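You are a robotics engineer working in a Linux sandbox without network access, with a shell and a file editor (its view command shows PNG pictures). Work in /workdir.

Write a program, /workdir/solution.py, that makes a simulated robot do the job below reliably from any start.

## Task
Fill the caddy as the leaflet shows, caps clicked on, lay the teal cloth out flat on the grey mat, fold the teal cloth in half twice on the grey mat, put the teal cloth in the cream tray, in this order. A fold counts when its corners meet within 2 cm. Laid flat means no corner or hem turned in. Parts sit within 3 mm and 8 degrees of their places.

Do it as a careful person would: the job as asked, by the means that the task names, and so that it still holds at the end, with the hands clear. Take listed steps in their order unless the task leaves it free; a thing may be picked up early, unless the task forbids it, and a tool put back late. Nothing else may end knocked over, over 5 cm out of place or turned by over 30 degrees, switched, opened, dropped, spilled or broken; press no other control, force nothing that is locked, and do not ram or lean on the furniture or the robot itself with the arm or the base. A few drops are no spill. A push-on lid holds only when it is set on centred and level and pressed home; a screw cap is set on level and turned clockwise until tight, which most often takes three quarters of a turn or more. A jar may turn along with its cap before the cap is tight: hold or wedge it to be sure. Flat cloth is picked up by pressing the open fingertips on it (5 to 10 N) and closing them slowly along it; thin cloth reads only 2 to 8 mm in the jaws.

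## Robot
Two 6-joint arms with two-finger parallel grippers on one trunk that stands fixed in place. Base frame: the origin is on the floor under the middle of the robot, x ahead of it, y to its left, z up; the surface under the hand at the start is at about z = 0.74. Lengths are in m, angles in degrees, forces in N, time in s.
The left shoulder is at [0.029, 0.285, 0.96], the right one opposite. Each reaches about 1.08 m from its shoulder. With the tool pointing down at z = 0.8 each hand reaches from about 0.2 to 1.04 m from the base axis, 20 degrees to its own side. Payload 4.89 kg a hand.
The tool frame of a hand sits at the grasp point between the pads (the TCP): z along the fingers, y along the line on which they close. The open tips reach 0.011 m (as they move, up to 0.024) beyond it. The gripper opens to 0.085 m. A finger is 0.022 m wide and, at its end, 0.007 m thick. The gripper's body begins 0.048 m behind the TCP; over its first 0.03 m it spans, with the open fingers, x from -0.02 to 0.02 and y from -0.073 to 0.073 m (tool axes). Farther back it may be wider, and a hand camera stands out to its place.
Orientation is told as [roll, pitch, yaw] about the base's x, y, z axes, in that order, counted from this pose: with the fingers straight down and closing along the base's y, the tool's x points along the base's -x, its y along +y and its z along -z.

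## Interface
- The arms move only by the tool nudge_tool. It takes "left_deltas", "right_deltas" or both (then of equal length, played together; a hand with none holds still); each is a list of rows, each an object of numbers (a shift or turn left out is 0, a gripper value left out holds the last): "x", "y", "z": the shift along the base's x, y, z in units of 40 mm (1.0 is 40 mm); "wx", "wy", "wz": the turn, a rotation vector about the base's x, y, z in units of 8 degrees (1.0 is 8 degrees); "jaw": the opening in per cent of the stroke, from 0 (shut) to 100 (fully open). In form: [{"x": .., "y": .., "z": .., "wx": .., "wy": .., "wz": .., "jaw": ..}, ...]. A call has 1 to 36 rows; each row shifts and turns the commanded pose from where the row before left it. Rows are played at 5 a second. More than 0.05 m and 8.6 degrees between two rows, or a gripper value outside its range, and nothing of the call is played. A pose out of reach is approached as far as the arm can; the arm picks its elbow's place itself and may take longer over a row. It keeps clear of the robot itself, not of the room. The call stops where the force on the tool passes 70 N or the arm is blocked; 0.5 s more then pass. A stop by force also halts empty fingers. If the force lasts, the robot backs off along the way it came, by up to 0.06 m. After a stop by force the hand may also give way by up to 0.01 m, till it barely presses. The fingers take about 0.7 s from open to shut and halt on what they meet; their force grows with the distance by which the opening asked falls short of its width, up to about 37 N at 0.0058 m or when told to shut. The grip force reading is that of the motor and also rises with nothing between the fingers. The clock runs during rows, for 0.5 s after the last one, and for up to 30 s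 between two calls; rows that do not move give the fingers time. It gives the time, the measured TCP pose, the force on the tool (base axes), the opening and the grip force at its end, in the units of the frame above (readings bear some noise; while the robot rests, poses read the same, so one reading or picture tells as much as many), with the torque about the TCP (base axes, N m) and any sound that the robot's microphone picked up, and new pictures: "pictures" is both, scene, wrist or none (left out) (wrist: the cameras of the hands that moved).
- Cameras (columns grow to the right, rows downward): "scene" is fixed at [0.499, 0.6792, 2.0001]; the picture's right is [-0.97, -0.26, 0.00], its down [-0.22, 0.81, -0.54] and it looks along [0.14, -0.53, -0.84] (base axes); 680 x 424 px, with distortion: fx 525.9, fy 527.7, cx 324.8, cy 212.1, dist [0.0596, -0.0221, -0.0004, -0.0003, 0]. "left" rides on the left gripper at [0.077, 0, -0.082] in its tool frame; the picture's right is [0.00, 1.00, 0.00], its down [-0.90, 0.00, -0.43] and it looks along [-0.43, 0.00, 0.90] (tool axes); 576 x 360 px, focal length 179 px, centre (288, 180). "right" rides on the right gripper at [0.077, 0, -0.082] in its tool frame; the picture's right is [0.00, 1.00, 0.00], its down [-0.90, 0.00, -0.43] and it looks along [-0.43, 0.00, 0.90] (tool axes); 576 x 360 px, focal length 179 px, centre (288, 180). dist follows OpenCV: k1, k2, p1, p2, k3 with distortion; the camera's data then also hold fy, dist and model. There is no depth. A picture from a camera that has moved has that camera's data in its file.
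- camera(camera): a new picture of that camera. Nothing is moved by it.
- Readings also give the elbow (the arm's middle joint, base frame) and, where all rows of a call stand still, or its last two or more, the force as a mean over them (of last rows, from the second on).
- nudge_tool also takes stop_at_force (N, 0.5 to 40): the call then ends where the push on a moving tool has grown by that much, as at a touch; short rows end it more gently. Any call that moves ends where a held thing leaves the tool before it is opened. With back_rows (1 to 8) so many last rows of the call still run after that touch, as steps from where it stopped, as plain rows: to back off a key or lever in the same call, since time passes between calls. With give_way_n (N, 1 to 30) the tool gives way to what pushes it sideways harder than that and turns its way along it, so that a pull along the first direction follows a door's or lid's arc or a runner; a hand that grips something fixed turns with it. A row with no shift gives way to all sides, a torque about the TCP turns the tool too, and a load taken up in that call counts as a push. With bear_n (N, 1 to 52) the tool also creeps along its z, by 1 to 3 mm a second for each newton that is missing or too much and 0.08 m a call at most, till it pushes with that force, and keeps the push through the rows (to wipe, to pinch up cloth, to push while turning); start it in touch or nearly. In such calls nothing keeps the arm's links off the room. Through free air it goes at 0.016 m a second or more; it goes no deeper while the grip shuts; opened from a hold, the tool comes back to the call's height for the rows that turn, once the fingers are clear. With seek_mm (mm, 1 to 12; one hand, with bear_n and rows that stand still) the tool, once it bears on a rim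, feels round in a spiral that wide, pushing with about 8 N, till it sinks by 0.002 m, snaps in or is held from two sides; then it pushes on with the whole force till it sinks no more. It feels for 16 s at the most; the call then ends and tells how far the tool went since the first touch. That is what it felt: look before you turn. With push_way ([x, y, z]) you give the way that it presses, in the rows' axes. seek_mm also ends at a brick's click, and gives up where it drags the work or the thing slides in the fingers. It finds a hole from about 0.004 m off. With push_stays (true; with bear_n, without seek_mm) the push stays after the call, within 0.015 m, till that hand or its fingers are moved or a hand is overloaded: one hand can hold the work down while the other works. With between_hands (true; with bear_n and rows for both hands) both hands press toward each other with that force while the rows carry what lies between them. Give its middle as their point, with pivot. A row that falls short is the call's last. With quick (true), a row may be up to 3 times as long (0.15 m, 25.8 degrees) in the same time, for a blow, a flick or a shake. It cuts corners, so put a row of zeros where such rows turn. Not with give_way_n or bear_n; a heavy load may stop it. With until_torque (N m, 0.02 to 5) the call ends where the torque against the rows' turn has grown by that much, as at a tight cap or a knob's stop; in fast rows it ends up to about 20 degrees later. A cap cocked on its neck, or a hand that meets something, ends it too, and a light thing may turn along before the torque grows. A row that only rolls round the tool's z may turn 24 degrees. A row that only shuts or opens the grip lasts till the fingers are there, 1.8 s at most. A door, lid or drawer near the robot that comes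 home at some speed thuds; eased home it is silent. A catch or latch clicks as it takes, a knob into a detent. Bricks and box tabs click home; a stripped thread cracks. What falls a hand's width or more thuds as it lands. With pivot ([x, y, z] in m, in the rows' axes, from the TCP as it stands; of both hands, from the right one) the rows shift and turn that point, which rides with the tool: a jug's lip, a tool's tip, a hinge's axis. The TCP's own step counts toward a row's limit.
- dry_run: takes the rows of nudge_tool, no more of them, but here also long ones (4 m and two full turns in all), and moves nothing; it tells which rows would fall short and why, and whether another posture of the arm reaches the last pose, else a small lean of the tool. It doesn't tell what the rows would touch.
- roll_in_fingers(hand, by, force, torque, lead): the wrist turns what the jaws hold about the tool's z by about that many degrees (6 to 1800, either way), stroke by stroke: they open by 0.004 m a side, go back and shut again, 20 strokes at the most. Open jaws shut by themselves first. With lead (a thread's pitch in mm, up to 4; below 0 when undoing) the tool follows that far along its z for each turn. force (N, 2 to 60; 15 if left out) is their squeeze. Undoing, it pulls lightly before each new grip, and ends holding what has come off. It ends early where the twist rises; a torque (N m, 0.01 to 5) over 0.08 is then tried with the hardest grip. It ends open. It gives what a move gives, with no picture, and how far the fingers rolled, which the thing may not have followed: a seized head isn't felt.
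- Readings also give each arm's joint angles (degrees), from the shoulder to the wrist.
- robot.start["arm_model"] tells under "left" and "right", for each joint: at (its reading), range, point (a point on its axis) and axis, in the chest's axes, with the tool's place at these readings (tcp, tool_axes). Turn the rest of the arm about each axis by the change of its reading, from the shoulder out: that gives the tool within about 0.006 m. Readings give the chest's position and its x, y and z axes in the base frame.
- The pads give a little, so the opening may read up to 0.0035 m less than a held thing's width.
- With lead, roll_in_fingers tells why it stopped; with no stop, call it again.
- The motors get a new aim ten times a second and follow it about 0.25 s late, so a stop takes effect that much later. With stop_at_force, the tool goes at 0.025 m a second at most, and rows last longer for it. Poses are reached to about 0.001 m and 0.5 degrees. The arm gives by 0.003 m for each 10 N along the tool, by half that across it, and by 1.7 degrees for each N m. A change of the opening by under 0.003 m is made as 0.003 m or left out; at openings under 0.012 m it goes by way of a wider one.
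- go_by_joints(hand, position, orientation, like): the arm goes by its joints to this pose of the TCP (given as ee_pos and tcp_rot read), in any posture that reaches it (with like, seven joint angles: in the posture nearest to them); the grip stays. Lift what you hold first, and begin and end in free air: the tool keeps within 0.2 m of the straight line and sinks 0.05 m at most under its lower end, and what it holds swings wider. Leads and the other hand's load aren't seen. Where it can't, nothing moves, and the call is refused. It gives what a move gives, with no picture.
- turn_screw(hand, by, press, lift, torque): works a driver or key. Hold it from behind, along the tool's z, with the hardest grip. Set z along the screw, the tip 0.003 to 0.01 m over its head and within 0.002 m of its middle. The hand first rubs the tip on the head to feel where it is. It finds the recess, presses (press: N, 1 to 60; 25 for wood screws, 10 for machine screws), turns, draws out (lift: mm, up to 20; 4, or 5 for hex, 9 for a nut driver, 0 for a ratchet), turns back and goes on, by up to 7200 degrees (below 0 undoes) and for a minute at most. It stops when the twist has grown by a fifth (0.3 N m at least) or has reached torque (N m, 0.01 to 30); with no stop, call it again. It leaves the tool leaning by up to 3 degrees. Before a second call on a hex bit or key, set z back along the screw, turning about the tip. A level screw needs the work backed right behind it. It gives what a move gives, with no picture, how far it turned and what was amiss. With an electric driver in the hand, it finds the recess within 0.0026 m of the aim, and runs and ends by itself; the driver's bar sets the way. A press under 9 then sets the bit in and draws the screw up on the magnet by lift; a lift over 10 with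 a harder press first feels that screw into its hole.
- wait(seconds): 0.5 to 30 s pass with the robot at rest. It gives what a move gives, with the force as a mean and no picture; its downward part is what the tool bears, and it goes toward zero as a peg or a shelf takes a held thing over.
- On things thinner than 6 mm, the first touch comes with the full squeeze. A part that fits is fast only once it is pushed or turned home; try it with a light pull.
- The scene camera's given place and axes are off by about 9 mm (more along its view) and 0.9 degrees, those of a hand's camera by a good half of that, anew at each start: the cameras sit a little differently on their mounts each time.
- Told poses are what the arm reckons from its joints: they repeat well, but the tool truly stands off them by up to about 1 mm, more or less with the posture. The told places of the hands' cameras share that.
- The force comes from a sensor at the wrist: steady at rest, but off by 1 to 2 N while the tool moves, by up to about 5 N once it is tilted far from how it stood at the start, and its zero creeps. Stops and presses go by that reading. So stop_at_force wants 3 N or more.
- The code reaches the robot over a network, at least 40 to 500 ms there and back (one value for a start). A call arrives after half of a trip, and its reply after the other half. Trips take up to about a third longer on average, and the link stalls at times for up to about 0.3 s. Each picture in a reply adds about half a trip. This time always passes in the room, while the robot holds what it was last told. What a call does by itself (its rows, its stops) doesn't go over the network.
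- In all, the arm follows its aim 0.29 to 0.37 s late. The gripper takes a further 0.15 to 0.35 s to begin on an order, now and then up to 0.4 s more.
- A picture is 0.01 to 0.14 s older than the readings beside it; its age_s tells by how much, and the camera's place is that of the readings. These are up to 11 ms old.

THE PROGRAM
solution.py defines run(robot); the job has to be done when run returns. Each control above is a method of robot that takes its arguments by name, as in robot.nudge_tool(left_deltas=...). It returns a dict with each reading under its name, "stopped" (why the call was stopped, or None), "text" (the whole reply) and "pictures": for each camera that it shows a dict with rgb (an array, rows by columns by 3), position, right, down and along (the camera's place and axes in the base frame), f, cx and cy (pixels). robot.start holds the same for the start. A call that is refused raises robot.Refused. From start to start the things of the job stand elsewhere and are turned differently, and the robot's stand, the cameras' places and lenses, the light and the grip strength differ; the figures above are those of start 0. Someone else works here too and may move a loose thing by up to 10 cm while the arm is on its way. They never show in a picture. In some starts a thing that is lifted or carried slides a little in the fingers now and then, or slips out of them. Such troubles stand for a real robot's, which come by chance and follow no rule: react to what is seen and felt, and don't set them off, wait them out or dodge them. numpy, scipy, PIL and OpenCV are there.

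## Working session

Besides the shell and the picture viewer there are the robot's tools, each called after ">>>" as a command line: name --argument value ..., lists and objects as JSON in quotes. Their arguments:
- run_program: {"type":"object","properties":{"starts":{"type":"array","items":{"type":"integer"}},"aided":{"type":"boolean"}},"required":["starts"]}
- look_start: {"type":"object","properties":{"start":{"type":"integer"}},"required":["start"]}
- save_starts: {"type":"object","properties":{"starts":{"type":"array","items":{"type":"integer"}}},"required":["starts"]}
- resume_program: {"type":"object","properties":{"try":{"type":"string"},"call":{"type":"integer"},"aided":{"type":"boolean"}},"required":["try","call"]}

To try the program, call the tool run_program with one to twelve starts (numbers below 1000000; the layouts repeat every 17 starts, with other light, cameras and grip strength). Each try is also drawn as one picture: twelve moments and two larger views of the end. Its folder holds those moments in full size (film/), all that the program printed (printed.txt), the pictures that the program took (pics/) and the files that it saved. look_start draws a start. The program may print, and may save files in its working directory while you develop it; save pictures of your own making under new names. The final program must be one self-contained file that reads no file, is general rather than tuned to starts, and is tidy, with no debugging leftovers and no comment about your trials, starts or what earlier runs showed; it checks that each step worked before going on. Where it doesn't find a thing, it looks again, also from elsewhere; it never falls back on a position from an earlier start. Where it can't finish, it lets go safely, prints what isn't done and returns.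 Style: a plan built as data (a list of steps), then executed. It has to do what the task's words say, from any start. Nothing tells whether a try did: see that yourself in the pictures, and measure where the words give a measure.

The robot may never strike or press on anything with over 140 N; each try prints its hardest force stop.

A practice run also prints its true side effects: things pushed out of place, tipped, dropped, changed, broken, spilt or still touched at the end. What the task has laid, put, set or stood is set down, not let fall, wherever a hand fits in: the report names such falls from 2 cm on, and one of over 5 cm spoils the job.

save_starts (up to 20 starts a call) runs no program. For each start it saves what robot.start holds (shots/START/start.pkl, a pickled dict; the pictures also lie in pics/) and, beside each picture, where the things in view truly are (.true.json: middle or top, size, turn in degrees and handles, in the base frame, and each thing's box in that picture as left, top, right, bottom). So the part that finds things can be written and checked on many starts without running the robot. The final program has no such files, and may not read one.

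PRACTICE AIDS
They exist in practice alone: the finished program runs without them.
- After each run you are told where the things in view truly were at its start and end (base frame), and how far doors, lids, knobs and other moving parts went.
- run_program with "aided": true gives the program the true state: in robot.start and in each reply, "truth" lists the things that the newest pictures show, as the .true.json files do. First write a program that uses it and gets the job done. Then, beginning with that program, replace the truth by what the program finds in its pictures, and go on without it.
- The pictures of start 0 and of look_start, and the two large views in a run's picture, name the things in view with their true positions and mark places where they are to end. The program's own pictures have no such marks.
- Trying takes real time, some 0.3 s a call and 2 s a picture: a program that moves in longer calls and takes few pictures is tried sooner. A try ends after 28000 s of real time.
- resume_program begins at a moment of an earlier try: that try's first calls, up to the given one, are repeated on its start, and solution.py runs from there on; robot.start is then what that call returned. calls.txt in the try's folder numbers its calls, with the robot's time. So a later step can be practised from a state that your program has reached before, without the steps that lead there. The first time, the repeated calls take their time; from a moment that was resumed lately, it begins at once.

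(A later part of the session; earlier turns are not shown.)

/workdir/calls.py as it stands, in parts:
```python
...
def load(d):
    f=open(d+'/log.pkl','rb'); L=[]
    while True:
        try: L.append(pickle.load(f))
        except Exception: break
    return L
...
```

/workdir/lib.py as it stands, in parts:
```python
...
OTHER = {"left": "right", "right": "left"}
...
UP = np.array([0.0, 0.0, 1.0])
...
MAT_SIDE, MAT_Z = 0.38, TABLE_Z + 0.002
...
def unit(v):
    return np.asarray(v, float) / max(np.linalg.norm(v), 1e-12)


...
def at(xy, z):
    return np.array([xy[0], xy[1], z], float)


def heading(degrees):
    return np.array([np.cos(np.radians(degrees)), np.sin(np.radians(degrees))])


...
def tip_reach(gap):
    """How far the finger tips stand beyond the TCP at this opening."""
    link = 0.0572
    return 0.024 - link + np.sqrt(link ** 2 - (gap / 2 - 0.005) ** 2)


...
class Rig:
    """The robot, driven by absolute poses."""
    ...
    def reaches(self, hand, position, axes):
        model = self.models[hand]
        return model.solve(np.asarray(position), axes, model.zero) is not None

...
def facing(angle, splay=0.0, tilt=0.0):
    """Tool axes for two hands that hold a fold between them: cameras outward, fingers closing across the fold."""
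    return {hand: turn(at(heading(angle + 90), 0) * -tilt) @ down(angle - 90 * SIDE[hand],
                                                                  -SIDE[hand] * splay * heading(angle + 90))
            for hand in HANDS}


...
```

```bash
cd /workdir && grep -E "^(21[0-4]) " runs/050_start86/log.txt | cut -c1-260; cat > t_r2.py <<'EOF'
import pickle,numpy as np
from lib import *
class R: start=pickle.load(open('runs/050_start86/log.pkl','rb'))[2]
rig=Rig(R)
def margin(h,xy,ax,gap=.046,height=0):
    p=at(xy,MAT_Z+height)-tip_reach(gap)*ax[:,2]+0.011*abs(ax[2,0])*UP
    o=at(unit(p[:2]-rig.models[h].points[0,:2]),0)
    for d in np.arange(.1,-.2,-.005):
        if rig.reaches(h,p+d*o,ax) and rig.reaches(h,p+d*o+.03*UP,ax): return int(round(d*1000))
for m in [(.883,-.085),(.833,-.035),(.833,.015),(.833,.065),(.783,-.035),(.783,.015),(.783,.065)]:
    m=np.array(m)
    for T,left in ((60,0),(60,.04),(50,.04),(40,.04),(70,.04)):
        sg=1 if m[1]<.03 else -1; a=sg*T; op='left' if sg>0 else 'right'; cl=OTHER[op]
        c=m+[-.018,sg*left]; first=a-90*sg
        print(m,T,left,[margin(op,c+.063*heading(a),facing(first,s)[op]) for s in (30,15)],margin(cl,c-.07*heading(a),facing(first,0)[cl]),end=' || ')
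    print()
EOF
python3 t_r2.py | sed 's/\[ *0\.[0-9]* *-\?0\.[0-9]* *\]//2g'
```

```text
210 356.8 nudge fly<press_on  L [0.8848, -0.0278, 0.8012] [11.5, -29.2, -125.2] F[0.9, 1.0, 0.1] g0.0464 0.0 R [0.8169, -0.1511, 0.8019] [0.3, -30.2, 60.0] F[1.0, 1.4, 0.3] g0.0464 0.1 
211 358.3 nudge shift<press_on  L [0.8848, -0.0268, 0.7713] [11.5, -29.2, -125.2] F[0.1, 1.7, 0.9] g0.0464 0.2 R [0.8173, -0.1525, 0.7716] [-0.4, -30.2, 60.8] F[1.0, 2.3, 0.6] g0.0464 0.0 
212 360.0 nudge press_on<pinch  L [0.8845, -0.0267, 0.7704] [11.4, -29.3, -125.2] F[-0.46, 1.55, 6.3] g0.0464 0.4 R [0.8175, -0.1527, 0.7669] [-0.2, -30.4, 60.7] F[0.31, 1.96, 5.75] g0.0468 2.0 
213 363.5 nudge pinch<pinch_both  L [0.8839, -0.0252, 0.7697] [11.6, -29.2, -125.8] F[-3.64, 5.76, 8.18] g0.0137 1.6 R [0.817, -0.1521, 0.7693] [-0.5, -30.4, 60.7] F[-1.19, 3.18, 8.55] g0.0124 4.8 
214 369.2 nudge set_gap<lift_grip  L [0.8841, -0.0259, 0.7688] [11.6, -29.2, -125.8] F[-3.08, 4.82, 6.89] g0.0 32.5 R [0.8184, -0.1523, 0.7695] [-0.7, -30.1, 60.7] F[1.72, 2.76, 6.99] g0.0067 16.7 
[ 0.883 -0.085] 60 0 [-50, -40] 95 ||  60 0.04 [-40, -25] 80 ||  50 0.04 [-75, -50] 90 ||  40 0.04 [-105, -70] 90 ||  70 0.04 [0, -5] 75 || 
[ 0.833 -0.035] 60 0 [15, 25] 100 ||  60 0.04 [25, 40] 100 ||  50 0.04 [-10, 15] 100 ||  40 0.04 [-45, -5] 100 ||  70 0.04 [60, 60] 100 || 
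[0.833 0.015] 60 0 [25, 40] 100 ||  60 0.04 [35, 55] 80 ||  50 0.04 [0, 30] 85 ||  40 0.04 [-30, 10] 90 ||  70 0.04 [75, 80] 75 || 
[0.833 0.065] 60 0 [5, 10] 100 ||  60 0.04 [15, 30] 100 ||  50 0.04 [-20, 5] 100 ||  40 0.04 [-55, -20] 100 ||  70 0.04 [50, 50] 100 || 
[ 0.783 -0.035] 60 0 [60, 70] 100 ||  60 0.04 [75, 85] 100 ||  50 0.04 [40, 60] 100 ||  40 0.04 [5, 40] 100 ||  70 0.04 [100, 100] 100 || 
[0.783 0.015] 60 0 [75, 90] 100 ||  60 0.04 [85, 100] 100 ||  50 0.04 [50, 80] 100 ||  40 0.04 [20, 60] 100 ||  70 0.04 [100, 100] 100 || 
[0.783 0.065] 60 0 [50, 60] 100 ||  60 0.04 [65, 75] 100 ||  50 0.04 [30, 50] 100 ||  40 0.04 [-5, 30] 100 ||  70 0.04 [100, 100] 100 || 
```

```bash
cd /workdir && sed -n 1,135p dev/b_view.py; cat dev/e_room.py; cat t_br.py | head -30
```

```text
# ---------------------------------------------------------------- pictures

MAT_GREY = np.array([160.0, 162.0, 166.0])
# Hue, half its range, and the saturation from which it counts.
HUES = {"red": (0, 12, 0.5), "orange": (24, 12, 0.58), "yellow": (50, 15, 0.48), "green": (128, 32, 0.3),
        "teal": (183, 13, 0.26), "blue": (222, 20, 0.36), "purple": (278, 32, 0.3)}


def ramp(value, zero, one):
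    return np.clip((value - zero) / (one - zero), 0, 1)


def disc(radius):
    y, x = np.mgrid[-int(radius):int(radius) + 1, -int(radius):int(radius) + 1]
    return (np.hypot(x, y) <= radius).astype(np.uint8)


class Camera:
    """What has been learnt of a camera: how it really sits on its mount, and its colour cast."""

    def __init__(self):
        self.mount = np.zeros(6)
        self.gain = np.ones(3)


class View:
    """One picture, with the means to go between its pixels and the base frame."""

    def __init__(self, picture, camera, gap=None):
        self.raw = np.asarray(picture["rgb"], np.float32)
        self.camera = camera
        self.told_axes = Rotation.from_matrix(
            np.column_stack([picture["right"], picture["down"], picture["along"]])).as_matrix()
        self.told_origin = np.array(picture["position"], float)
        self.focal = np.array([picture["f"], picture.get("fy", picture["f"])])
        self.centre = np.array([picture["cx"], picture["cy"]]) - 0.5
        self.radial = np.asarray(picture.get("dist", np.zeros(5)))[:2]
        self.gap = gap
        self.clear = np.ones(self.raw.shape[:2], np.float32)
        self.refresh()

    def refresh(self):
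        self.axes, self.origin = self.pose(self.camera.mount)
        self.rgb = self.raw * self.camera.gain.astype(np.float32)
        self.colours = {}
        if self.gap is not None:
            self.hide_gripper(self.gap)

    def pose(self, mount):
        return self.told_axes @ turn(mount[3:]), self.told_origin + self.told_axes @ mount[:3]

    def hide_gripper(self, gap):
        """Marks the pixels that a hand's own gripper may cover."""
        to_camera = np.array([[0.0, 1.0, 0.0], [-0.903, 0.0, -0.43], [-0.43, 0.0, 0.903]])
        half, tip, mount = gap / 2, tip_reach(gap), self.camera.mount
        boxes = [((-0.022, 0.022), (-0.04, 0.04), (-0.075, -0.046))]
        for s in (-1, 1):
            boxes.append(((-0.011, 0.011), (s * half, s * (half + 0.007)), (tip - 0.04, tip - 0.003)))
            boxes.append(((-0.008, 0.008), (s * half, s * (half + 0.014)), (tip - 0.04, tip - 0.012)))
            boxes.append(((-0.014, 0.014), (s * 0.7 * half, s * (half + 0.028)), (-0.06, tip - 0.041)))
        covered = np.zeros(self.raw.shape[:2], np.uint8)
        for box in boxes:
            corners = np.array(np.meshgrid(*box)).reshape(3, -1).T
            q = ((corners - [0.077, 0.0, -0.082]) @ to_camera.T - mount[:3]) @ turn(mount[3:])
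            pixels = q[:, :2] / q[:, 2:] * self.focal + self.centre
            cv2.fillConvexPoly(covered, cv2.convexHull(np.round(pixels).astype(np.int32)), 1)
        self.clear = 1 - cv2.dilate(covered, disc(3 if mount.any() else 18)).astype(np.float32)

    def colour(self, name):
        """How surely each pixel has this colour, from 0 to 1."""
        if name not in self.colours:
            hue, saturation, value = cv2.split(cv2.cvtColor(cv2.GaussianBlur(self.rgb, (0, 0), 0.5), cv2.COLOR_RGB2HSV))
            if name == "pale":
                likeness = ramp(saturation, 0.26, 0.14) * ramp(value, 70, 100)
            elif name == "wood":
                likeness = ramp(np.abs(wrap(hue - 18)), 25, 15) * ramp(saturation, 0.18, 0.26) * ramp(value, 35, 55)
            elif name == "cream":
                likeness = ramp(np.abs(wrap(hue - 46)), 22, 14) * ramp(saturation, 0.04, 0.09) * ramp(value, 55, 85)
            elif name == "edge":
                likeness = ramp(cv2.morphologyEx(np.log(value * (1 - saturation) + 10), cv2.MORPH_GRADIENT, disc(1)), 0.04, 0.2)
            else:
                middle, width, least = HUES[name]
                likeness = (ramp(np.abs(wrap(hue - middle)), 1.3 * width, 0.7 * width)
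                            * ramp(saturation, least - 0.09, least + 0.09) * ramp(saturation * value, 8, 20))
            self.colours[name] = likeness.astype(np.float32)
        return self.colours[name]

    def project(self, points, mount=None):
        axes, origin = (self.axes, self.origin) if mount is None else self.pose(mount)
        q = (np.asarray(points) - origin) @ axes
        flat = q[..., :2] / np.maximum(q[..., 2:], 1e-4)
        r2 = np.minimum((flat ** 2).sum(-1, keepdims=True), 1.5)
        return flat * (1 + self.radial[0] * r2 + self.radial[1] * r2 ** 2) * self.focal + self.centre

    def rays(self, pixels, mount=None):
        axes = self.axes if mount is None else self.pose(mount)[0]
        flat = (np.asarray(pixels, float) - self.centre) / self.focal
        r2 = (flat ** 2).sum(-1, keepdims=True)
        flat = flat / (1 + self.radial[0] * r2 + self.radial[1] * r2 ** 2)
        return np.concatenate([flat, np.ones_like(r2)], -1) @ axes.T

    def on_plane(self, pixels, z, mount=None):
        origin = self.origin if mount is None else self.pose(mount)[1]
        rays = self.rays(pixels, mount)
        return (origin + rays * (z - origin[2]) / np.minimum(rays[..., 2:], -1e-6))[..., :2]

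    def sample(self, pixels, image=None):
        """The image (the colours, if none is given) at these pixels; zero outside the picture."""
        image = self.rgb if image is None else image
        flat = np.clip(pixels, -9, 9999).reshape(-1, 2).astype(np.float32)
        padded = np.pad(flat, ((0, -len(flat) % 1024), (0, 0))).reshape(-1, 1024, 2)
        values = cv2.remap(image, padded, None, cv2.INTER_LINEAR)
        return values.reshape(-1, *image.shape[2:])[:len(flat)].reshape(pixels.shape[:-1] + image.shape[2:])

    def sees(self, pixels):
        return self.sample(pixels, self.clear) > 0.99


class Grid:
    """A rectangle of the table as a raster: rows run along x, columns along y."""

    def __init__(self, low, high, cell):
        self.low, self.cell = np.array(low, float), cell
        self.xy = np.stack(np.meshgrid(np.arange(low[0], high[0], cell), np.arange(low[1], high[1], cell),
                                       indexing="ij"), -1)

    def pixels(self, view, z):
        return view.project(lifted(self.xy, z))

    def best(self, score):
        return self.xy[np.unravel_index(np.argmax(score), score.shape)].copy()

    def index(self, xy):
        return (np.asarray(xy) - self.low) / self.cell

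# ---------------------------------------------------------------- the workplace

TRAVEL_Z = 0.93


class Workplace:
    """The robot and what it knows of the table."""

    def __init__(self, robot):
        self.rig = Rig(robot)
        self.mat = self.table = self.caddy = self.tray = None
        self.standing = {}
        self.placed = {}

    def spot(self, ahead, left):
        """A point of the table, counted from the middle of the mat."""
        return self.mat.centre + frame(self.mat.yaw) @ [ahead, left]

    def grid(self, cell):
        corners = np.array([self.spot(x, y) for x in (self.table.low[0], self.table.high[0])
                            for y in (self.table.low[1], self.table.high[1])])
        return Grid(corners.min(0), corners.max(0), cell)

    def hover(self, hand, xy, z, yaw=0.0, gap=STROKE, lean=(0.0, 0.0)):
        return Pose(at(xy, z), self.rig.leaning(hand, at(xy, z), down(yaw, lean)), gap)

    def travel(self, hand, pose, height=TRAVEL_Z):
        """The way to a pose over everything that stands on the table."""
        here, goal = self.rig.position(hand), pose.position
        if dist(here[:2], goal[:2]) < 0.01:
            return [pose]
        way = []
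        if here[2] < height - 0.01:
            way.append(Pose(at(here, height), self.rig.leaning(hand, at(here, height), self.rig.axes(hand))))
        if goal[2] < height - 0.01:
            way.append(Pose(at(goal, height), self.rig.leaning(hand, at(goal, height), pose.axes), pose.gap))
        return way + [pose]

    def fly(self, height=TRAVEL_Z, still=0, **poses):
        for _ in range(3):
            paths = {hand: self.travel(hand, pose, height) for hand, pose in poses.items()}
            if self.rig.move(still=still, **paths) or not self.rig.felt_leave():
                return

    def look_from(self, hand, pose, height=TRAVEL_Z):
        self.fly(height, 1, **{hand: pose})
        return self.rig.look(hand)

    def parked(self, hand, gap=STROKE):
        return self.hover(hand, self.spot(-0.17, 0.38 * SIDE[hand]), 1.0, gap=gap)


def get_bearings(place):
    """Finds the mat and the table, and learns on the mat's edges how the hand cameras sit."""
    rig = place.rig
    views = [rig.view(name, picture) for name, picture in rig.robot.start["pictures"].items()]
    for ahead in (0.45, 0.6, 0.7):
        place.mat = find_mat(views)
        if place.mat:
            break
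        rig.move(still=1, **{hand: place.hover(hand, (ahead, 0.25 * SIDE[hand]), 1.1) for hand in HANDS})
        views = [rig.look(name) for name in rig.cameras]
    if not place.mat:
        raise Failed("the grey mat is not to be seen")

    views, mats = {hand: [] for hand in HANDS}, {}
    for shift in (0.0, 0.03, -0.04):
        for ahead, out, z, yaw, lean in ((-0.04, 0.17, 1.0, 0, 0), (-0.04, 0.17, 0.94, 75, 0), (0.0, 0.17, 0.89, 0, -20),
                                         (-0.04, 0.17, 0.94, -75, 0), (-0.1, 0.3, 0.98, 0, -10)):
            rig.move(still=2, **{hand: place.hover(hand, place.spot(ahead + shift, out * SIDE[hand]), z, yaw * SIDE[hand],
                                                   lean=(lean, 0)) for hand in HANDS})
            for hand in HANDS:
                views[hand].append(rig.look(hand))
        place.mat = find_mat(views["left"] + views["right"]) or place.mat
        mats = {hand: calibrate(rig.cameras[hand], views[hand], place.mat) for hand in HANDS}
        if all(mats.values()):
            place.mat = Square(*np.array([np.mean(values, 0) for values in zip(*mats.values())], object))
            place.table = find_table(views["left"] + views["right"], place.mat)
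            note(place.mat, place.table[1:], [rig.cameras[h].mount for h in HANDS])  #DEV
            return
    raise Failed("the hand cameras can't be lined up on the mat")


import logs,cv2,numpy as np,lib
from lib import *
def setup(d):
    L=logs.load(d)
    class Fake:
        start=L[0][2]; n=0
        def __getattr__(s,name):
            def call(**k):
                s.n+=1; return L[s.n][2]
            return call
    lib.note=lambda *a:None
    place=Workplace(Fake()); get_bearings(place); return L,place
def view_of(L,place,i,h='right'):
    r=L[i][2]; j=i
    while h+'_finger_gap' not in L[j][2]: j-=1
    return View(r['pictures'][h],place.rig.cameras[h],L[j][2][h+'_finger_gap'])
if __name__=='__main__':
  ims=[]
  for s,idx in ((23,(220,222,218)),(24,(220,222,224,226))):
    L,place=setup(f'runs/042_start{s}'); thing=TOOLS[3]
    for i in range(16,len(L)):
        r=L[i][2]
        if not r.get('pictures') or 'lens brush' not in logs.T(r): continue
        v=view_of(L,place,i); foot=at(logs.T(r)['lens brush']['centre'],TABLE_Z)
        d=dist(foot,v.origin)
        if d>.3 or len(ims)>=(5 if s==23 else 10) or i%3: continue
        u,w=v.project(foot+.035*UP).astype(int)
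        if not(30<u<540 and 30<w<330): continue
        im=cv2.resize(logs.bgr(v)[w-30:w+30,u-30:u+30],(240,240),interpolation=cv2.INTER_CUBIC)
        for z,rad in ((0,11),(39,11),(42,9),(62,10),(69,8)):
```

```bash
cd /workdir && for d in runs/049_* runs/050_* runs/05[1-4]_*; do f=$d/log.txt; n=$(grep -n -E "^# [0-9]+ (HANG|LAY hang)" $f | head -1 | cut -d: -f1); [ -n "$n" ] && echo "${d#runs/} $(grep -E '^# [0-9]+ strip' $f | tail -1 | grep -oE '\] -?[0-9.]+ bared' | grep -q -- - && echo R || echo L) $(head -$n $f | grep -E 'shift<carry' | tail -1 | grep -oE 'g0[.0-9]* [0-9.]+' | tr '\n' ' ')"; done | paste - - -
```

```text
049_start71 L g0.0033 31.1 g0.0043 30.8 	049_start73 L g0.0029 22.1 g0.0044 21.9 	049_start75 R g0.0024 21.9 g0.0031 21.5 
049_start76 L g0.0041 12.1 g0.0032 21.1 	049_start77 R g0.002 12.2 g0.0036 37.6 	049_start78 R g0.0014 34.8 g0.0022 3.9 
049_start79 L g0.0041 5.8 g0.0019 32.1 	049_start80 R g0.0021 7.8 g0.0036 34.1 	049_start81 L g0.0032 41.2 g0.0015 40.8 
049_start82 R g0.0036 34.5 g0.0036 8.6 	050_start83 R g0.0033 11.0 g0.0027 9.7 	050_start84 L g0.0045 6.1 g0.0031 4.9 
050_start85 L g0.0023 24.0 g0.0023 4.5 	050_start86 L g0.0029 39.4 g0.0029 39.8 	050_start87 R g0.0023 24.0 g0.0023 23.1 
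050_start88 L g0.0031 43.1 g0.0023 43.2 	050_start89 L g0.0023 22.9 g0.0029 22.6 	050_start90 L g0.0076 29.4 g0.0027 15.9 
050_start91 L g0.0025 30.3 g0.0025 29.2 	050_start92 R g0.0036 6.2 g0.0033 19.8 	050_start94 R g0.0021 37.9 g0.0076 32.9 
051_start91 L g0.0048 3.2 g0.0017 29.9 	052_start91 L g0.0039 7.1 g0.002 29.7 	053_start91 L g0.0031 29.6 g0.002 29.7 
054_start91 L g0.0048 3.0 g0.002 11.5 		
```

```bash
cd /workdir && ls && wc -l dev/*.py && cat mk.sh
```

```text
__pycache__
calls.py
cor.py
dev
dev_025
dev_028
dev_036
dev_037
dev_041
dev_042
dev_044
dev_048
dev_049
f.sh
lg.sh
lib.py
logs.py
mk.sh
mont.py
multi.py
n.sh
pics
queue.txt
r.sh
runs
sheet.py
shots
solution.py
sp.sh
start0
t_abs.py
t_br.py
t_c37.py
t_cal.py
t_corner.py
t_curl.py
t_curl2.py
t_curl3.py
t_cz.py
t_dp.py
t_ez.py
t_f1.py
t_geo.py
t_jaw.py
t_lk.py
t_moves.py
t_parts.py
t_pin.py
t_prof.py
t_r2.py
t_sit.py
t_sit2.py
t_slide.py
t_spread.py
t_sum.py
t_tray.py
t_zoom.py
truth.py
undef.py
v
   115 dev/a_geom.py
   242 dev/b_view.py
   120 dev/c_rig.py
   223 dev/d_parts.py
    66 dev/devlog.py
    18 dev/e1.py
    23 dev/e2.py
    83 dev/e_room.py
   382 dev/f_caddy.py
   127 dev/g_cloth.py
   156 dev/h_handle.py
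   306 dev/i_spread.py
   174 dev/j_fold.py
    80 dev/k_tray.py
    56 dev/lib0.py
    20 dev/x_all.py
    56 dev/x_c1.py
    24 dev/x_c2.py
    28 dev/x_c3.py
    36 dev/x_c4.py
    22 dev/x_c5.py
    15 dev/x_c6.py
    10 dev/x_c7.py
     9 dev/x_caddy.py
    18 dev/x_cal.py
    28 dev/x_d1.py
    27 dev/x_f1.py
    16 dev/x_f2.py
    13 dev/x_f3.py
     5 dev/x_f4.py
     5 dev/x_f5.py
     4 dev/x_f6.py
    58 dev/x_g1.py
    14 dev/x_g2.py
    63 dev/x_h1.py
    38 dev/x_h2.py
    31 dev/x_i1.py
    29 dev/x_i2.py
    11 dev/x_p1.py
    20 dev/x_s1.py
     9 dev/x_s2.py
    92 dev/x_util.py
  2872 total
#!/bin/bash
# usage: mk.sh main-file...   (development build with logging)
cd /workdir; cat dev/[a-m]_*.py > lib.py; cat lib.py "$@" dev/devlog.py > solution.py; python3 -m py_compile solution.py
printf 'def note(*a): print(*a)\ndef keep(n,i): cv2.imwrite("/workdir/v/k_"+n+".png",i)\n' >> lib.py
```

```bash
cd /workdir && cat dev/a_geom.py dev/b_view.py dev/c_rig.py
```

```text
"""Fills the cleaning caddy, then spreads the teal cloth, folds it twice and puts it in the tray."""
from collections import namedtuple

import cv2
import numpy as np
from scipy import ndimage, sparse
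from scipy.optimize import least_squares
from scipy.sparse.csgraph import dijkstra
from scipy.spatial.transform import Rotation

HANDS = ("left", "right")
OTHER = {"left": "right", "right": "left"}
SIDE = {"left": 1.0, "right": -1.0}
UP = np.array([0.0, 0.0, 1.0])
DOWNWARD = [0, 0, -1]
FINGERS_DOWN = np.diag([-1.0, 1.0, -1.0])
STROKE = 0.085

TABLE_Z = 0.74
MAT_SIDE, MAT_Z = 0.38, TABLE_Z + 0.002


class Failed(Exception):
    """A step can't be finished."""


# ---------------------------------------------------------------- geometry

def unit(v):
    return np.asarray(v, float) / max(np.linalg.norm(v), 1e-12)


def dist(a, b):
    return float(np.linalg.norm(np.subtract(a, b)))


def at(xy, z):
    return np.array([xy[0], xy[1], z], float)


def heading(degrees):
    return np.array([np.cos(np.radians(degrees)), np.sin(np.radians(degrees))])


def frame(degrees):
    return np.column_stack([heading(degrees), heading(degrees + 90)])


def bearing(v):
    return float(np.degrees(np.arctan2(v[1], v[0])))


def wrap(degrees, period=360.0):
    return (degrees + period / 2) % period - period / 2


def across(v):
    return np.array([-v[1], v[0]])


def turn(rotvec_degrees):
    return Rotation.from_rotvec(rotvec_degrees, degrees=True).as_matrix()


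def rotvec(matrix):
    return Rotation.from_matrix(matrix).as_rotvec(degrees=True)


def down(yaw=0.0, lean=(0.0, 0.0)):
    """Tool axes with the fingers down; lean is the way they point off plumb, its length in degrees."""
    return turn([lean[1], -lean[0], 0.0]) @ turn(yaw * UP) @ FINGERS_DOWN


def tip_reach(gap):
    """How far the finger tips stand beyond the TCP at this opening."""
    link = 0.0572
    return 0.024 - link + np.sqrt(link ** 2 - (gap / 2 - 0.005) ** 2)


class ArmModel:
    """Kinematics of one arm, to tell beforehand which poses it reaches."""

    def __init__(self, model, chest_position, chest_axes):
        chest = np.array(chest_axes, float).T
        self.used = [i for i, axis in enumerate(model["axis"]) if np.any(axis)]
        self.zero = np.array(model["at"])[self.used]
        self.range = np.array(model["range"])[self.used]
        self.points = np.array(model["point"])[self.used] @ chest.T + chest_position
        self.axes = np.array(model["axis"])[self.used] @ chest.T
        self.tcp = chest @ model["tcp"] + chest_position
        self.tool = chest @ np.array(model["tool_axes"]).T

    def forward(self, joints):
        rotation, shift, axes, points = np.eye(3), np.zeros(3), [], []
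        for step, axis, point in zip(turn(self.axes * (joints - self.zero)[:, None]), self.axes, self.points):
            axes.append(rotation @ axis)
            points.append(rotation @ point + shift)
            shift = shift + rotation @ (point - step @ point)
            rotation = rotation @ step
        return rotation @ self.tcp + shift, rotation @ self.tool, np.array(axes), np.array(points)

    def solve(self, position, axes, joints):
        """Joint angles for the pose, near the given ones; None if it is out of easy reach."""
        for _ in range(40):
            tcp, tool, joint_axes, points = self.forward(joints)
            error = np.r_[position - tcp, 0.3 * np.radians(rotvec(axes @ tool.T))]
            if np.linalg.norm(error) < 3e-4:
                within = np.all((joints > self.range[:, 0] + 3) & (joints < self.range[:, 1] - 3))
                return joints if within and joints[2] > 16 and 20 < joints[4] < 160 else None
            jacobian = np.vstack([np.cross(joint_axes, tcp - points).T, 0.3 * joint_axes.T])
            step = np.degrees(np.linalg.solve(jacobian.T @ jacobian + 1e-4 * np.eye(6), jacobian.T @ error))
            joints = joints + step * min(1.0, 20 / np.abs(step).max())
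        return None


# ---------------------------------------------------------------- pictures

MAT_GREY = np.array([160.0, 162.0, 166.0])
# Hue, half its range, and the saturation from which it counts.
HUES = {"red": (0, 12, 0.5), "orange": (24, 12, 0.58), "yellow": (50, 15, 0.48), "green": (128, 32, 0.3),
        "teal": (183, 13, 0.26), "blue": (222, 20, 0.36), "purple": (278, 32, 0.3)}


def ramp(value, zero, one):
    return np.clip((value - zero) / (one - zero), 0, 1)


def disc(radius):
    y, x = np.mgrid[-int(radius):int(radius) + 1, -int(radius):int(radius) + 1]
    return (np.hypot(x, y) <= radius).astype(np.uint8)


class Camera:
    """What has been learnt of a camera: how it really sits on its mount, and its colour cast."""

    def __init__(self):
        self.mount = np.zeros(6)
        self.gain = np.ones(3)


class View:
    """One picture, with the means to go between its pixels and the base frame."""

    def __init__(self, picture, camera, gap=None):
        self.raw = np.asarray(picture["rgb"], np.float32)
        self.camera = camera
        self.told_axes = Rotation.from_matrix(
            np.column_stack([picture["right"], picture["down"], picture["along"]])).as_matrix()
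        self.told_origin = np.array(picture["position"], float)
        self.focal = np.array([picture["f"], picture.get("fy", picture["f"])])
        self.centre = np.array([picture["cx"], picture["cy"]]) - 0.5
        self.radial = np.asarray(picture.get("dist", np.zeros(5)))[:2]
        self.gap = gap
        self.clear = np.ones(self.raw.shape[:2], np.float32)
        self.refresh()

    def refresh(self):
        self.axes, self.origin = self.pose(self.camera.mount)
        self.rgb = self.raw * self.camera.gain.astype(np.float32)
        self.colours = {}
        if self.gap is not None:
            self.hide_gripper(self.gap)

    def pose(self, mount):
        return self.told_axes @ turn(mount[3:]), self.told_origin + self.told_axes @ mount[:3]

    def hide_gripper(self, gap):
        """Marks the pixels that a hand's own gripper may cover."""
        to_camera = np.array([[0.0, 1.0, 0.0], [-0.903, 0.0, -0.43], [-0.43, 0.0, 0.903]])
        half, tip, mount = gap / 2, tip_reach(gap), self.camera.mount
        boxes = [((-0.022, 0.022), (-0.04, 0.04), (-0.075, -0.046))]
        for s in (-1, 1):
            boxes.append(((-0.011, 0.011), (s * half, s * (half + 0.007)), (tip - 0.04, tip - 0.003)))
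            boxes.append(((-0.008, 0.008), (s * half, s * (half + 0.014)), (tip - 0.04, tip - 0.012)))
            boxes.append(((-0.014, 0.014), (s * 0.7 * half, s * (half + 0.028)), (-0.06, tip - 0.041)))
        covered = np.zeros(self.raw.shape[:2], np.uint8)
        for box in boxes:
            corners = np.array(np.meshgrid(*box)).reshape(3, -1).T
            q = ((corners - [0.077, 0.0, -0.082]) @ to_camera.T - mount[:3]) @ turn(mount[3:])
            pixels = q[:, :2] / q[:, 2:] * self.focal + self.centre
            cv2.fillConvexPoly(covered, cv2.convexHull(np.round(pixels).astype(np.int32)), 1)
        self.clear = 1 - cv2.dilate(covered, disc(3 if mount.any() else 18)).astype(np.float32)

    def colour(self, name):
        """How surely each pixel has this colour, from 0 to 1."""
        if name not in self.colours:
            hue, saturation, value = cv2.split(cv2.cvtColor(cv2.GaussianBlur(self.rgb, (0, 0), 0.5), cv2.COLOR_RGB2HSV))
            if name == "pale":
                likeness = ramp(saturation, 0.26, 0.14) * ramp(value, 70, 100)
            elif name == "wood":
                likeness = ramp(np.abs(wrap(hue - 18)), 25, 15) * ramp(saturation, 0.18, 0.26) * ramp(value, 35, 55)
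            elif name == "cream":
                likeness = ramp(np.abs(wrap(hue - 46)), 22, 14) * ramp(saturation, 0.04, 0.09) * ramp(value, 55, 85)
            elif name == "edge":
                likeness = ramp(cv2.morphologyEx(np.log(value * (1 - saturation) + 10), cv2.MORPH_GRADIENT, disc(1)), 0.04, 0.2)
            else:
                middle, width, least = HUES[name]
                likeness = (ramp(np.abs(wrap(hue - middle)), 1.3 * width, 0.7 * width)
                            * ramp(saturation, least - 0.09, least + 0.09) * ramp(saturation * value, 8, 20))
            self.colours[name] = likeness.astype(np.float32)
        return self.colours[name]

    def project(self, points, mount=None):
        axes, origin = (self.axes, self.origin) if mount is None else self.pose(mount)
        q = (np.asarray(points) - origin) @ axes
        flat = q[..., :2] / np.maximum(q[..., 2:], 1e-4)
        r2 = np.minimum((flat ** 2).sum(-1, keepdims=True), 1.5)
        return flat * (1 + self.radial[0] * r2 + self.radial[1] * r2 ** 2) * self.focal + self.centre

    def rays(self, pixels, mount=None):
        axes = self.axes if mount is None else self.pose(mount)[0]
        flat = (np.asarray(pixels, float) - self.centre) / self.focal
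        r2 = (flat ** 2).sum(-1, keepdims=True)
        flat = flat / (1 + self.radial[0] * r2 + self.radial[1] * r2 ** 2)
        return np.concatenate([flat, np.ones_like(r2)], -1) @ axes.T

    def on_plane(self, pixels, z, mount=None):
        origin = self.origin if mount is None else self.pose(mount)[1]
        rays = self.rays(pixels, mount)
        return (origin + rays * (z - origin[2]) / np.minimum(rays[..., 2:], -1e-6))[..., :2]

    def sample(self, pixels, image=None):
        """The image (the colours, if none is given) at these pixels; zero outside the picture."""
        image = self.rgb if image is None else image
        flat = np.clip(pixels, -9, 9999).reshape(-1, 2).astype(np.float32)
        padded = np.pad(flat, ((0, -len(flat) % 1024), (0, 0))).reshape(-1, 1024, 2)
        values = cv2.remap(image, padded, None, cv2.INTER_LINEAR)
        return values.reshape(-1, *image.shape[2:])[:len(flat)].reshape(pixels.shape[:-1] + image.shape[2:])

    def sees(self, pixels):
        return self.sample(pixels, self.clear) > 0.99


class Grid:
    """A rectangle of the table as a raster: rows run along x, columns along y."""

    def __init__(self, low, high, cell):
        self.low, self.cell = np.array(low, float), cell
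        self.xy = np.stack(np.meshgrid(np.arange(low[0], high[0], cell), np.arange(low[1], high[1], cell),
                                       indexing="ij"), -1)

    def pixels(self, view, z):
        return view.project(lifted(self.xy, z))

    def best(self, score):
        return self.xy[np.unravel_index(np.argmax(score), score.shape)].copy()

    def index(self, xy):
        return (np.asarray(xy) - self.low) / self.cell

    def read(self, image, xy):
        return ndimage.map_coordinates(np.asarray(image, np.float32), np.moveaxis(self.index(xy), -1, 0), order=1)


def lifted(xy, z):
    return np.concatenate([xy, np.broadcast_to(z, xy.shape[:-1])[..., None]], -1)


def square_outline(centre, yaw, side, count, margin):
    """Points along the four sides of a square, and the outward direction at each."""
    normals = np.repeat([heading(yaw + 90 * k) for k in range(4)], count, 0)
    along = np.tile(np.linspace(-1, 1, count) * (side / 2 - margin), 4)[:, None]
    return centre + normals * side / 2 + along * normals[:, ::-1] * [-1, 1], normals


def square_search(grid, image, side, band):
    """Centre, yaw and contrast of the square that is highest in the image just inside its edge, against outside."""
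    reach = int(0.75 * side / grid.cell) + int(band / grid.cell) + 1
    offsets = np.stack(np.mgrid[-reach:reach + 1, -reach:reach + 1], -1) * grid.cell
    found = []
    for yaw in np.arange(-45, 45, 3.0):
        edge = np.maximum(np.abs(offsets @ heading(yaw)), np.abs(offsets @ heading(yaw + 90))) - side / 2
        inside, outside = (edge < 0) & (edge > -band), (edge > 0) & (edge < band)
        kernel = (inside / inside.sum() - outside / outside.sum()).astype(np.float32)
        score = cv2.filter2D(image.astype(np.float32), -1, kernel, borderType=cv2.BORDER_CONSTANT)
        found.append((score.max(), yaw, grid.best(score)))
    contrast, yaw, centre = max(found, key=lambda f: f[0])
    return centre, yaw, contrast


def edge_pixels(view, image, points, normals, reach):
    """Where the image falls most steeply on the way outward through each point: pixels, and by how much it falls."""
    start = view.project(points)
    way = view.project(points + normals * 1e-3) - start
    span = np.clip(np.linalg.norm(way, axis=-1, keepdims=True) * reach / 1e-3, 2.0, 25.0)
    way = way / np.maximum(np.linalg.norm(way, axis=-1, keepdims=True), 1e-9)
    pixels = start[:, None] + (np.linspace(-1, 1, 41) * span)[..., None] * way[:, None]
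    fall = view.sample(pixels - 0.8 * way[:, None], image) - view.sample(pixels + 0.8 * way[:, None], image)
    top = fall.max(1, keepdims=True)
    peak = np.argmax(fall, 1)
    close = np.abs(np.arange(41) - peak[:, None]) * span / 20 < 1.8
    weight = np.clip(fall - 0.6 * top, 0, None) * close + 1e-9
    found = (pixels * weight[..., None]).sum(1) / weight.sum(1, keepdims=True)
    seen = view.sees(found - 3 * way) & view.sees(found + 3 * way) & (peak > 0) & (peak < 40)
    return found, np.where(seen, top[:, 0], 0.0), way


def warmth(rgb):
    return (rgb[..., 0] - rgb[..., 2]) / (rgb[..., 0] + rgb[..., 2] + 10)


Square = namedtuple("Square", "centre yaw")


def find_mat(views):
    """The grey mat, roughly: a square of its size that is paler and cooler than the wood around it."""
    grid = Grid((0.1, -0.9), (1.4, 0.9), 0.005)
    total, count = 0.0, 0.0
    for view in views:
        pixels = grid.pixels(view, MAT_Z)
        rgb, seen = view.sample(pixels), view.sees(pixels)
        wood = np.clip((warmth(rgb) - 0.08) / 0.08, 0, 1)
        pale = np.clip((rgb.min(-1) - 90) / 30, 0, 1) * (1 - wood)
        total, count = total + (pale - wood) * seen, count + seen
    centre, yaw, contrast = square_search(grid, total / np.maximum(count, 1), MAT_SIDE, 0.025)
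    return Square(centre, yaw) if contrast > 0.7 else None


def calibrate(camera, views, mat):
    """Fits the camera's mount and the mat's place to the mat's edges in several views; None if they don't agree."""
    values = np.r_[camera.mount, mat.centre, mat.yaw, MAT_SIDE]
    spread = np.r_[[0.006] * 3, [0.8] * 3]
    for reach, tolerance in ((0.03, 3.0), (0.012, 0.7), (0.004, 0.3), (0.003, 0.2)):
        points, normals = square_outline(values[6:8], values[8], values[9], 60, 0.025)
        sides, edges = np.repeat(np.arange(4), 60), []
        for view in views:
            found, fall, way = edge_pixels(view, view.rgb[..., 2].copy(), lifted(points, MAT_Z), lifted(normals, 0), reach)
            inner, outer = view.sample(found - 3 * way), view.sample(found + 3 * way)
            good = (fall > 20) & (warmth(outer) - warmth(inner) > 0.1) & (inner.min(1) > 90)
            size = np.linalg.norm(view.on_plane(found + way, MAT_Z) - view.on_plane(found, MAT_Z), axis=1)
            edges.append((view, found[good], sides[good], size[good]))

        def misfit(v):
            outward = np.array([heading(v[8] + 90 * k) for k in range(4)])
            off = [(((view.on_plane(found, MAT_Z, v[:6]) - v[6:8]) * outward[side]).sum(1) - v[9] / 2) / size
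                   for view, found, side, size in edges]
            return np.concatenate(off + [0.2 * v[:6] / spread, 0.2 * (v[6:8] - mat.centre) / 0.03,
                                         [0.2 * (v[9] - MAT_SIDE) / 0.001]])

        fit = least_squares(misfit, values, loss="cauchy", f_scale=tolerance, x_scale=np.r_[spread, 0.01, 0.01, 1, 0.01])
        values = fit.x
        camera.mount = values[:6]
        for view in views:
            view.refresh()
    seen = np.bincount(np.concatenate([side for _, _, side, _ in edges]), minlength=4)
    if np.sum(np.abs(fit.fun) < 0.4) < 80 * len(views) or seen.min() < 20:
        camera.mount = np.zeros(6)
        return None
    inside = lifted(square_outline(values[6:8], values[8], 0.6 * MAT_SIDE, 30, 0)[0], MAT_Z)
    greys = np.vstack([v.sample(v.project(inside), v.raw)[v.sees(v.project(inside))] for v in views])
    camera.gain = MAT_GREY / np.median(greys, 0)
    for view in views:
        view.refresh()
    calibrate.fit = fit  #DEV
    return Square(values[6:8], values[8])


# ---------------------------------------------------------------- moving the arms

Pose = namedtuple("Pose", "position axes gap", defaults=(None, None))
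ROW_SHIFT, ROW_TURN, MOST_ROWS = 0.04, 8.0, 36


class Rig:
    """The robot, driven by absolute poses."""

    def __init__(self, robot):
        self.robot = robot
        self.reply = robot.start
        self.snaps = 0
        self.cameras = {name: Camera() for name in HANDS + ("scene",)}
        self.models = {hand: ArmModel(robot.start["arm_model"][hand], robot.start["chest position"],
                                      robot.start["chest axes"]) for hand in HANDS}

    def position(self, hand):
        return np.array(self.reply[hand + "_ee_pos"], float)

    def axes(self, hand):
        return Rotation.from_euler("xyz", self.reply[hand + "_tcp_rot"], degrees=True).as_matrix() @ FINGERS_DOWN

    def gap(self, hand):
        return self.reply[hand + "_finger_gap"]

    def force(self, hand):
        return np.array(self.reply.get(hand + "_mean force", self.reply[hand + "_contact_force"]), float)

    def reaches(self, hand, position, axes):
        model = self.models[hand]
        return model.solve(np.asarray(position), axes, model.zero) is not None

    def leaning(self, hand, positions, axes, level=False):
        """The axes, leant away from the shoulder no more than it takes to reach all the positions.

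        With level, both finger tips stay equally high."""
        positions = np.atleast_2d(positions)
        hinge = at(-across(unit(positions.mean(0)[:2] - self.models[hand].points[0, :2])), 0)
        if level:
            hinge = axes[:, 1] * np.sign(hinge @ axes[:, 1])
        for degrees in range(0, 56, 5):
            leant = turn(hinge * degrees) @ axes
            if all(self.reaches(hand, p, leant) for p in positions):
                return leant
        return self.leaning(hand, positions, axes) if level else leant

    def yaw(self, hand):
        return wrap(bearing(self.axes(hand)[:, 1]) - 90)

    def rows(self, paths, step, still):
        """Rows that take each hand through its poses; the hands pass their n-th poses together."""
        now = {hand: Pose(self.position(hand), self.axes(hand), self.gap(hand)) for hand in paths}
        rows = {hand: [] for hand in paths}
        for k in range(max(map(len, paths.values()))):
            legs = {}
            for hand, path in paths.items():
                goal, here = path[min(k, len(path) - 1)], now[hand]
                now[hand] = Pose(*(old if new is None else new for old, new in zip(here, goal)))
                legs[hand] = (now[hand].position - here.position, self.twist(here.axes, now[hand].axes), goal.gap)
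            count = max(1, *(int(np.ceil(max(np.linalg.norm(shift) / step, np.linalg.norm(twist) / ROW_TURN) - 1e-6))
                             for shift, twist, _ in legs.values()))
            for hand, (shift, twist, gap) in legs.items():
                row = dict(zip(("x", "y", "z", "wx", "wy", "wz"),
                               (np.r_[shift / ROW_SHIFT, twist / ROW_TURN] / count).tolist()))
                if gap is not None:
                    row["jaw"] = float(np.clip(100 * gap / STROKE, 0, 100))
                rows[hand] += [dict(row) for _ in range(count)]
        return {hand: rows[hand] + [{} for _ in range(still)] for hand in paths}

    @staticmethod
    def twist(start, goal):
        """The turn between two tool attitudes that doesn't pass the end of the wrist's range."""
        vector = rotvec(goal @ start.T)
        change = bearing(-goal[:, 0]) - bearing(-start[:, 0])
        if abs(change) > 170 and change * vector[2] < 0 and np.linalg.norm(vector) > 90:
            return vector - 360 * unit(vector)
        return vector

    def play(self, rows, **options):
        count = len(next(iter(rows.values())))
        for first in range(0, count, MOST_ROWS):
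            part = {hand + "_deltas": own[first:first + MOST_ROWS] for hand, own in rows.items()}
            self.reply = self.robot.nudge_tool(**part, **options)
            self.snaps += any(sound in str(self.reply.get("heard")) for sound in ("snap", "click"))
            if self.reply["stopped"] or "out of reach" in self.reply["text"]:
                return False
        return True

    def move(self, step=ROW_SHIFT, still=0, options=None, **paths):
        """Moves hands through poses (one or a list each); False if the robot stopped on the way."""
        paths = {hand: [path] if isinstance(path, Pose) else path for hand, path in paths.items()}
        return self.play(self.rows(paths, step, still), **(options or {}))

    def go(self, hand, *poses, step=ROW_SHIFT, still=0, **options):
        return self.move(step, still, options, **{hand: list(poses)})

    def felt_leave(self):
        return "left the tool" in (self.reply["stopped"] or "")

    def shift(self, step=ROW_SHIFT, still=0, **poses):
        """Moves hands to one pose each, also past a stop for something that left the fingers."""
        for _ in range(4):
            arrived = self.move(step, still, **poses)
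            if arrived or not self.felt_leave():
                return arrived
        return False

    def set_gap(self, **gaps):
        rows = {hand: [{"jaw": float(np.clip(100 * gap / STROKE, 0, 100))}] for hand, gap in gaps.items()}
        if not self.play(rows):
            self.play(rows)

    def view(self, name, picture):
        return View(picture, self.cameras[name], self.gap(name) if name in HANDS else None)

    def look(self, name):
        return self.view(name, self.robot.camera(camera=name)["pictures"][name])
```

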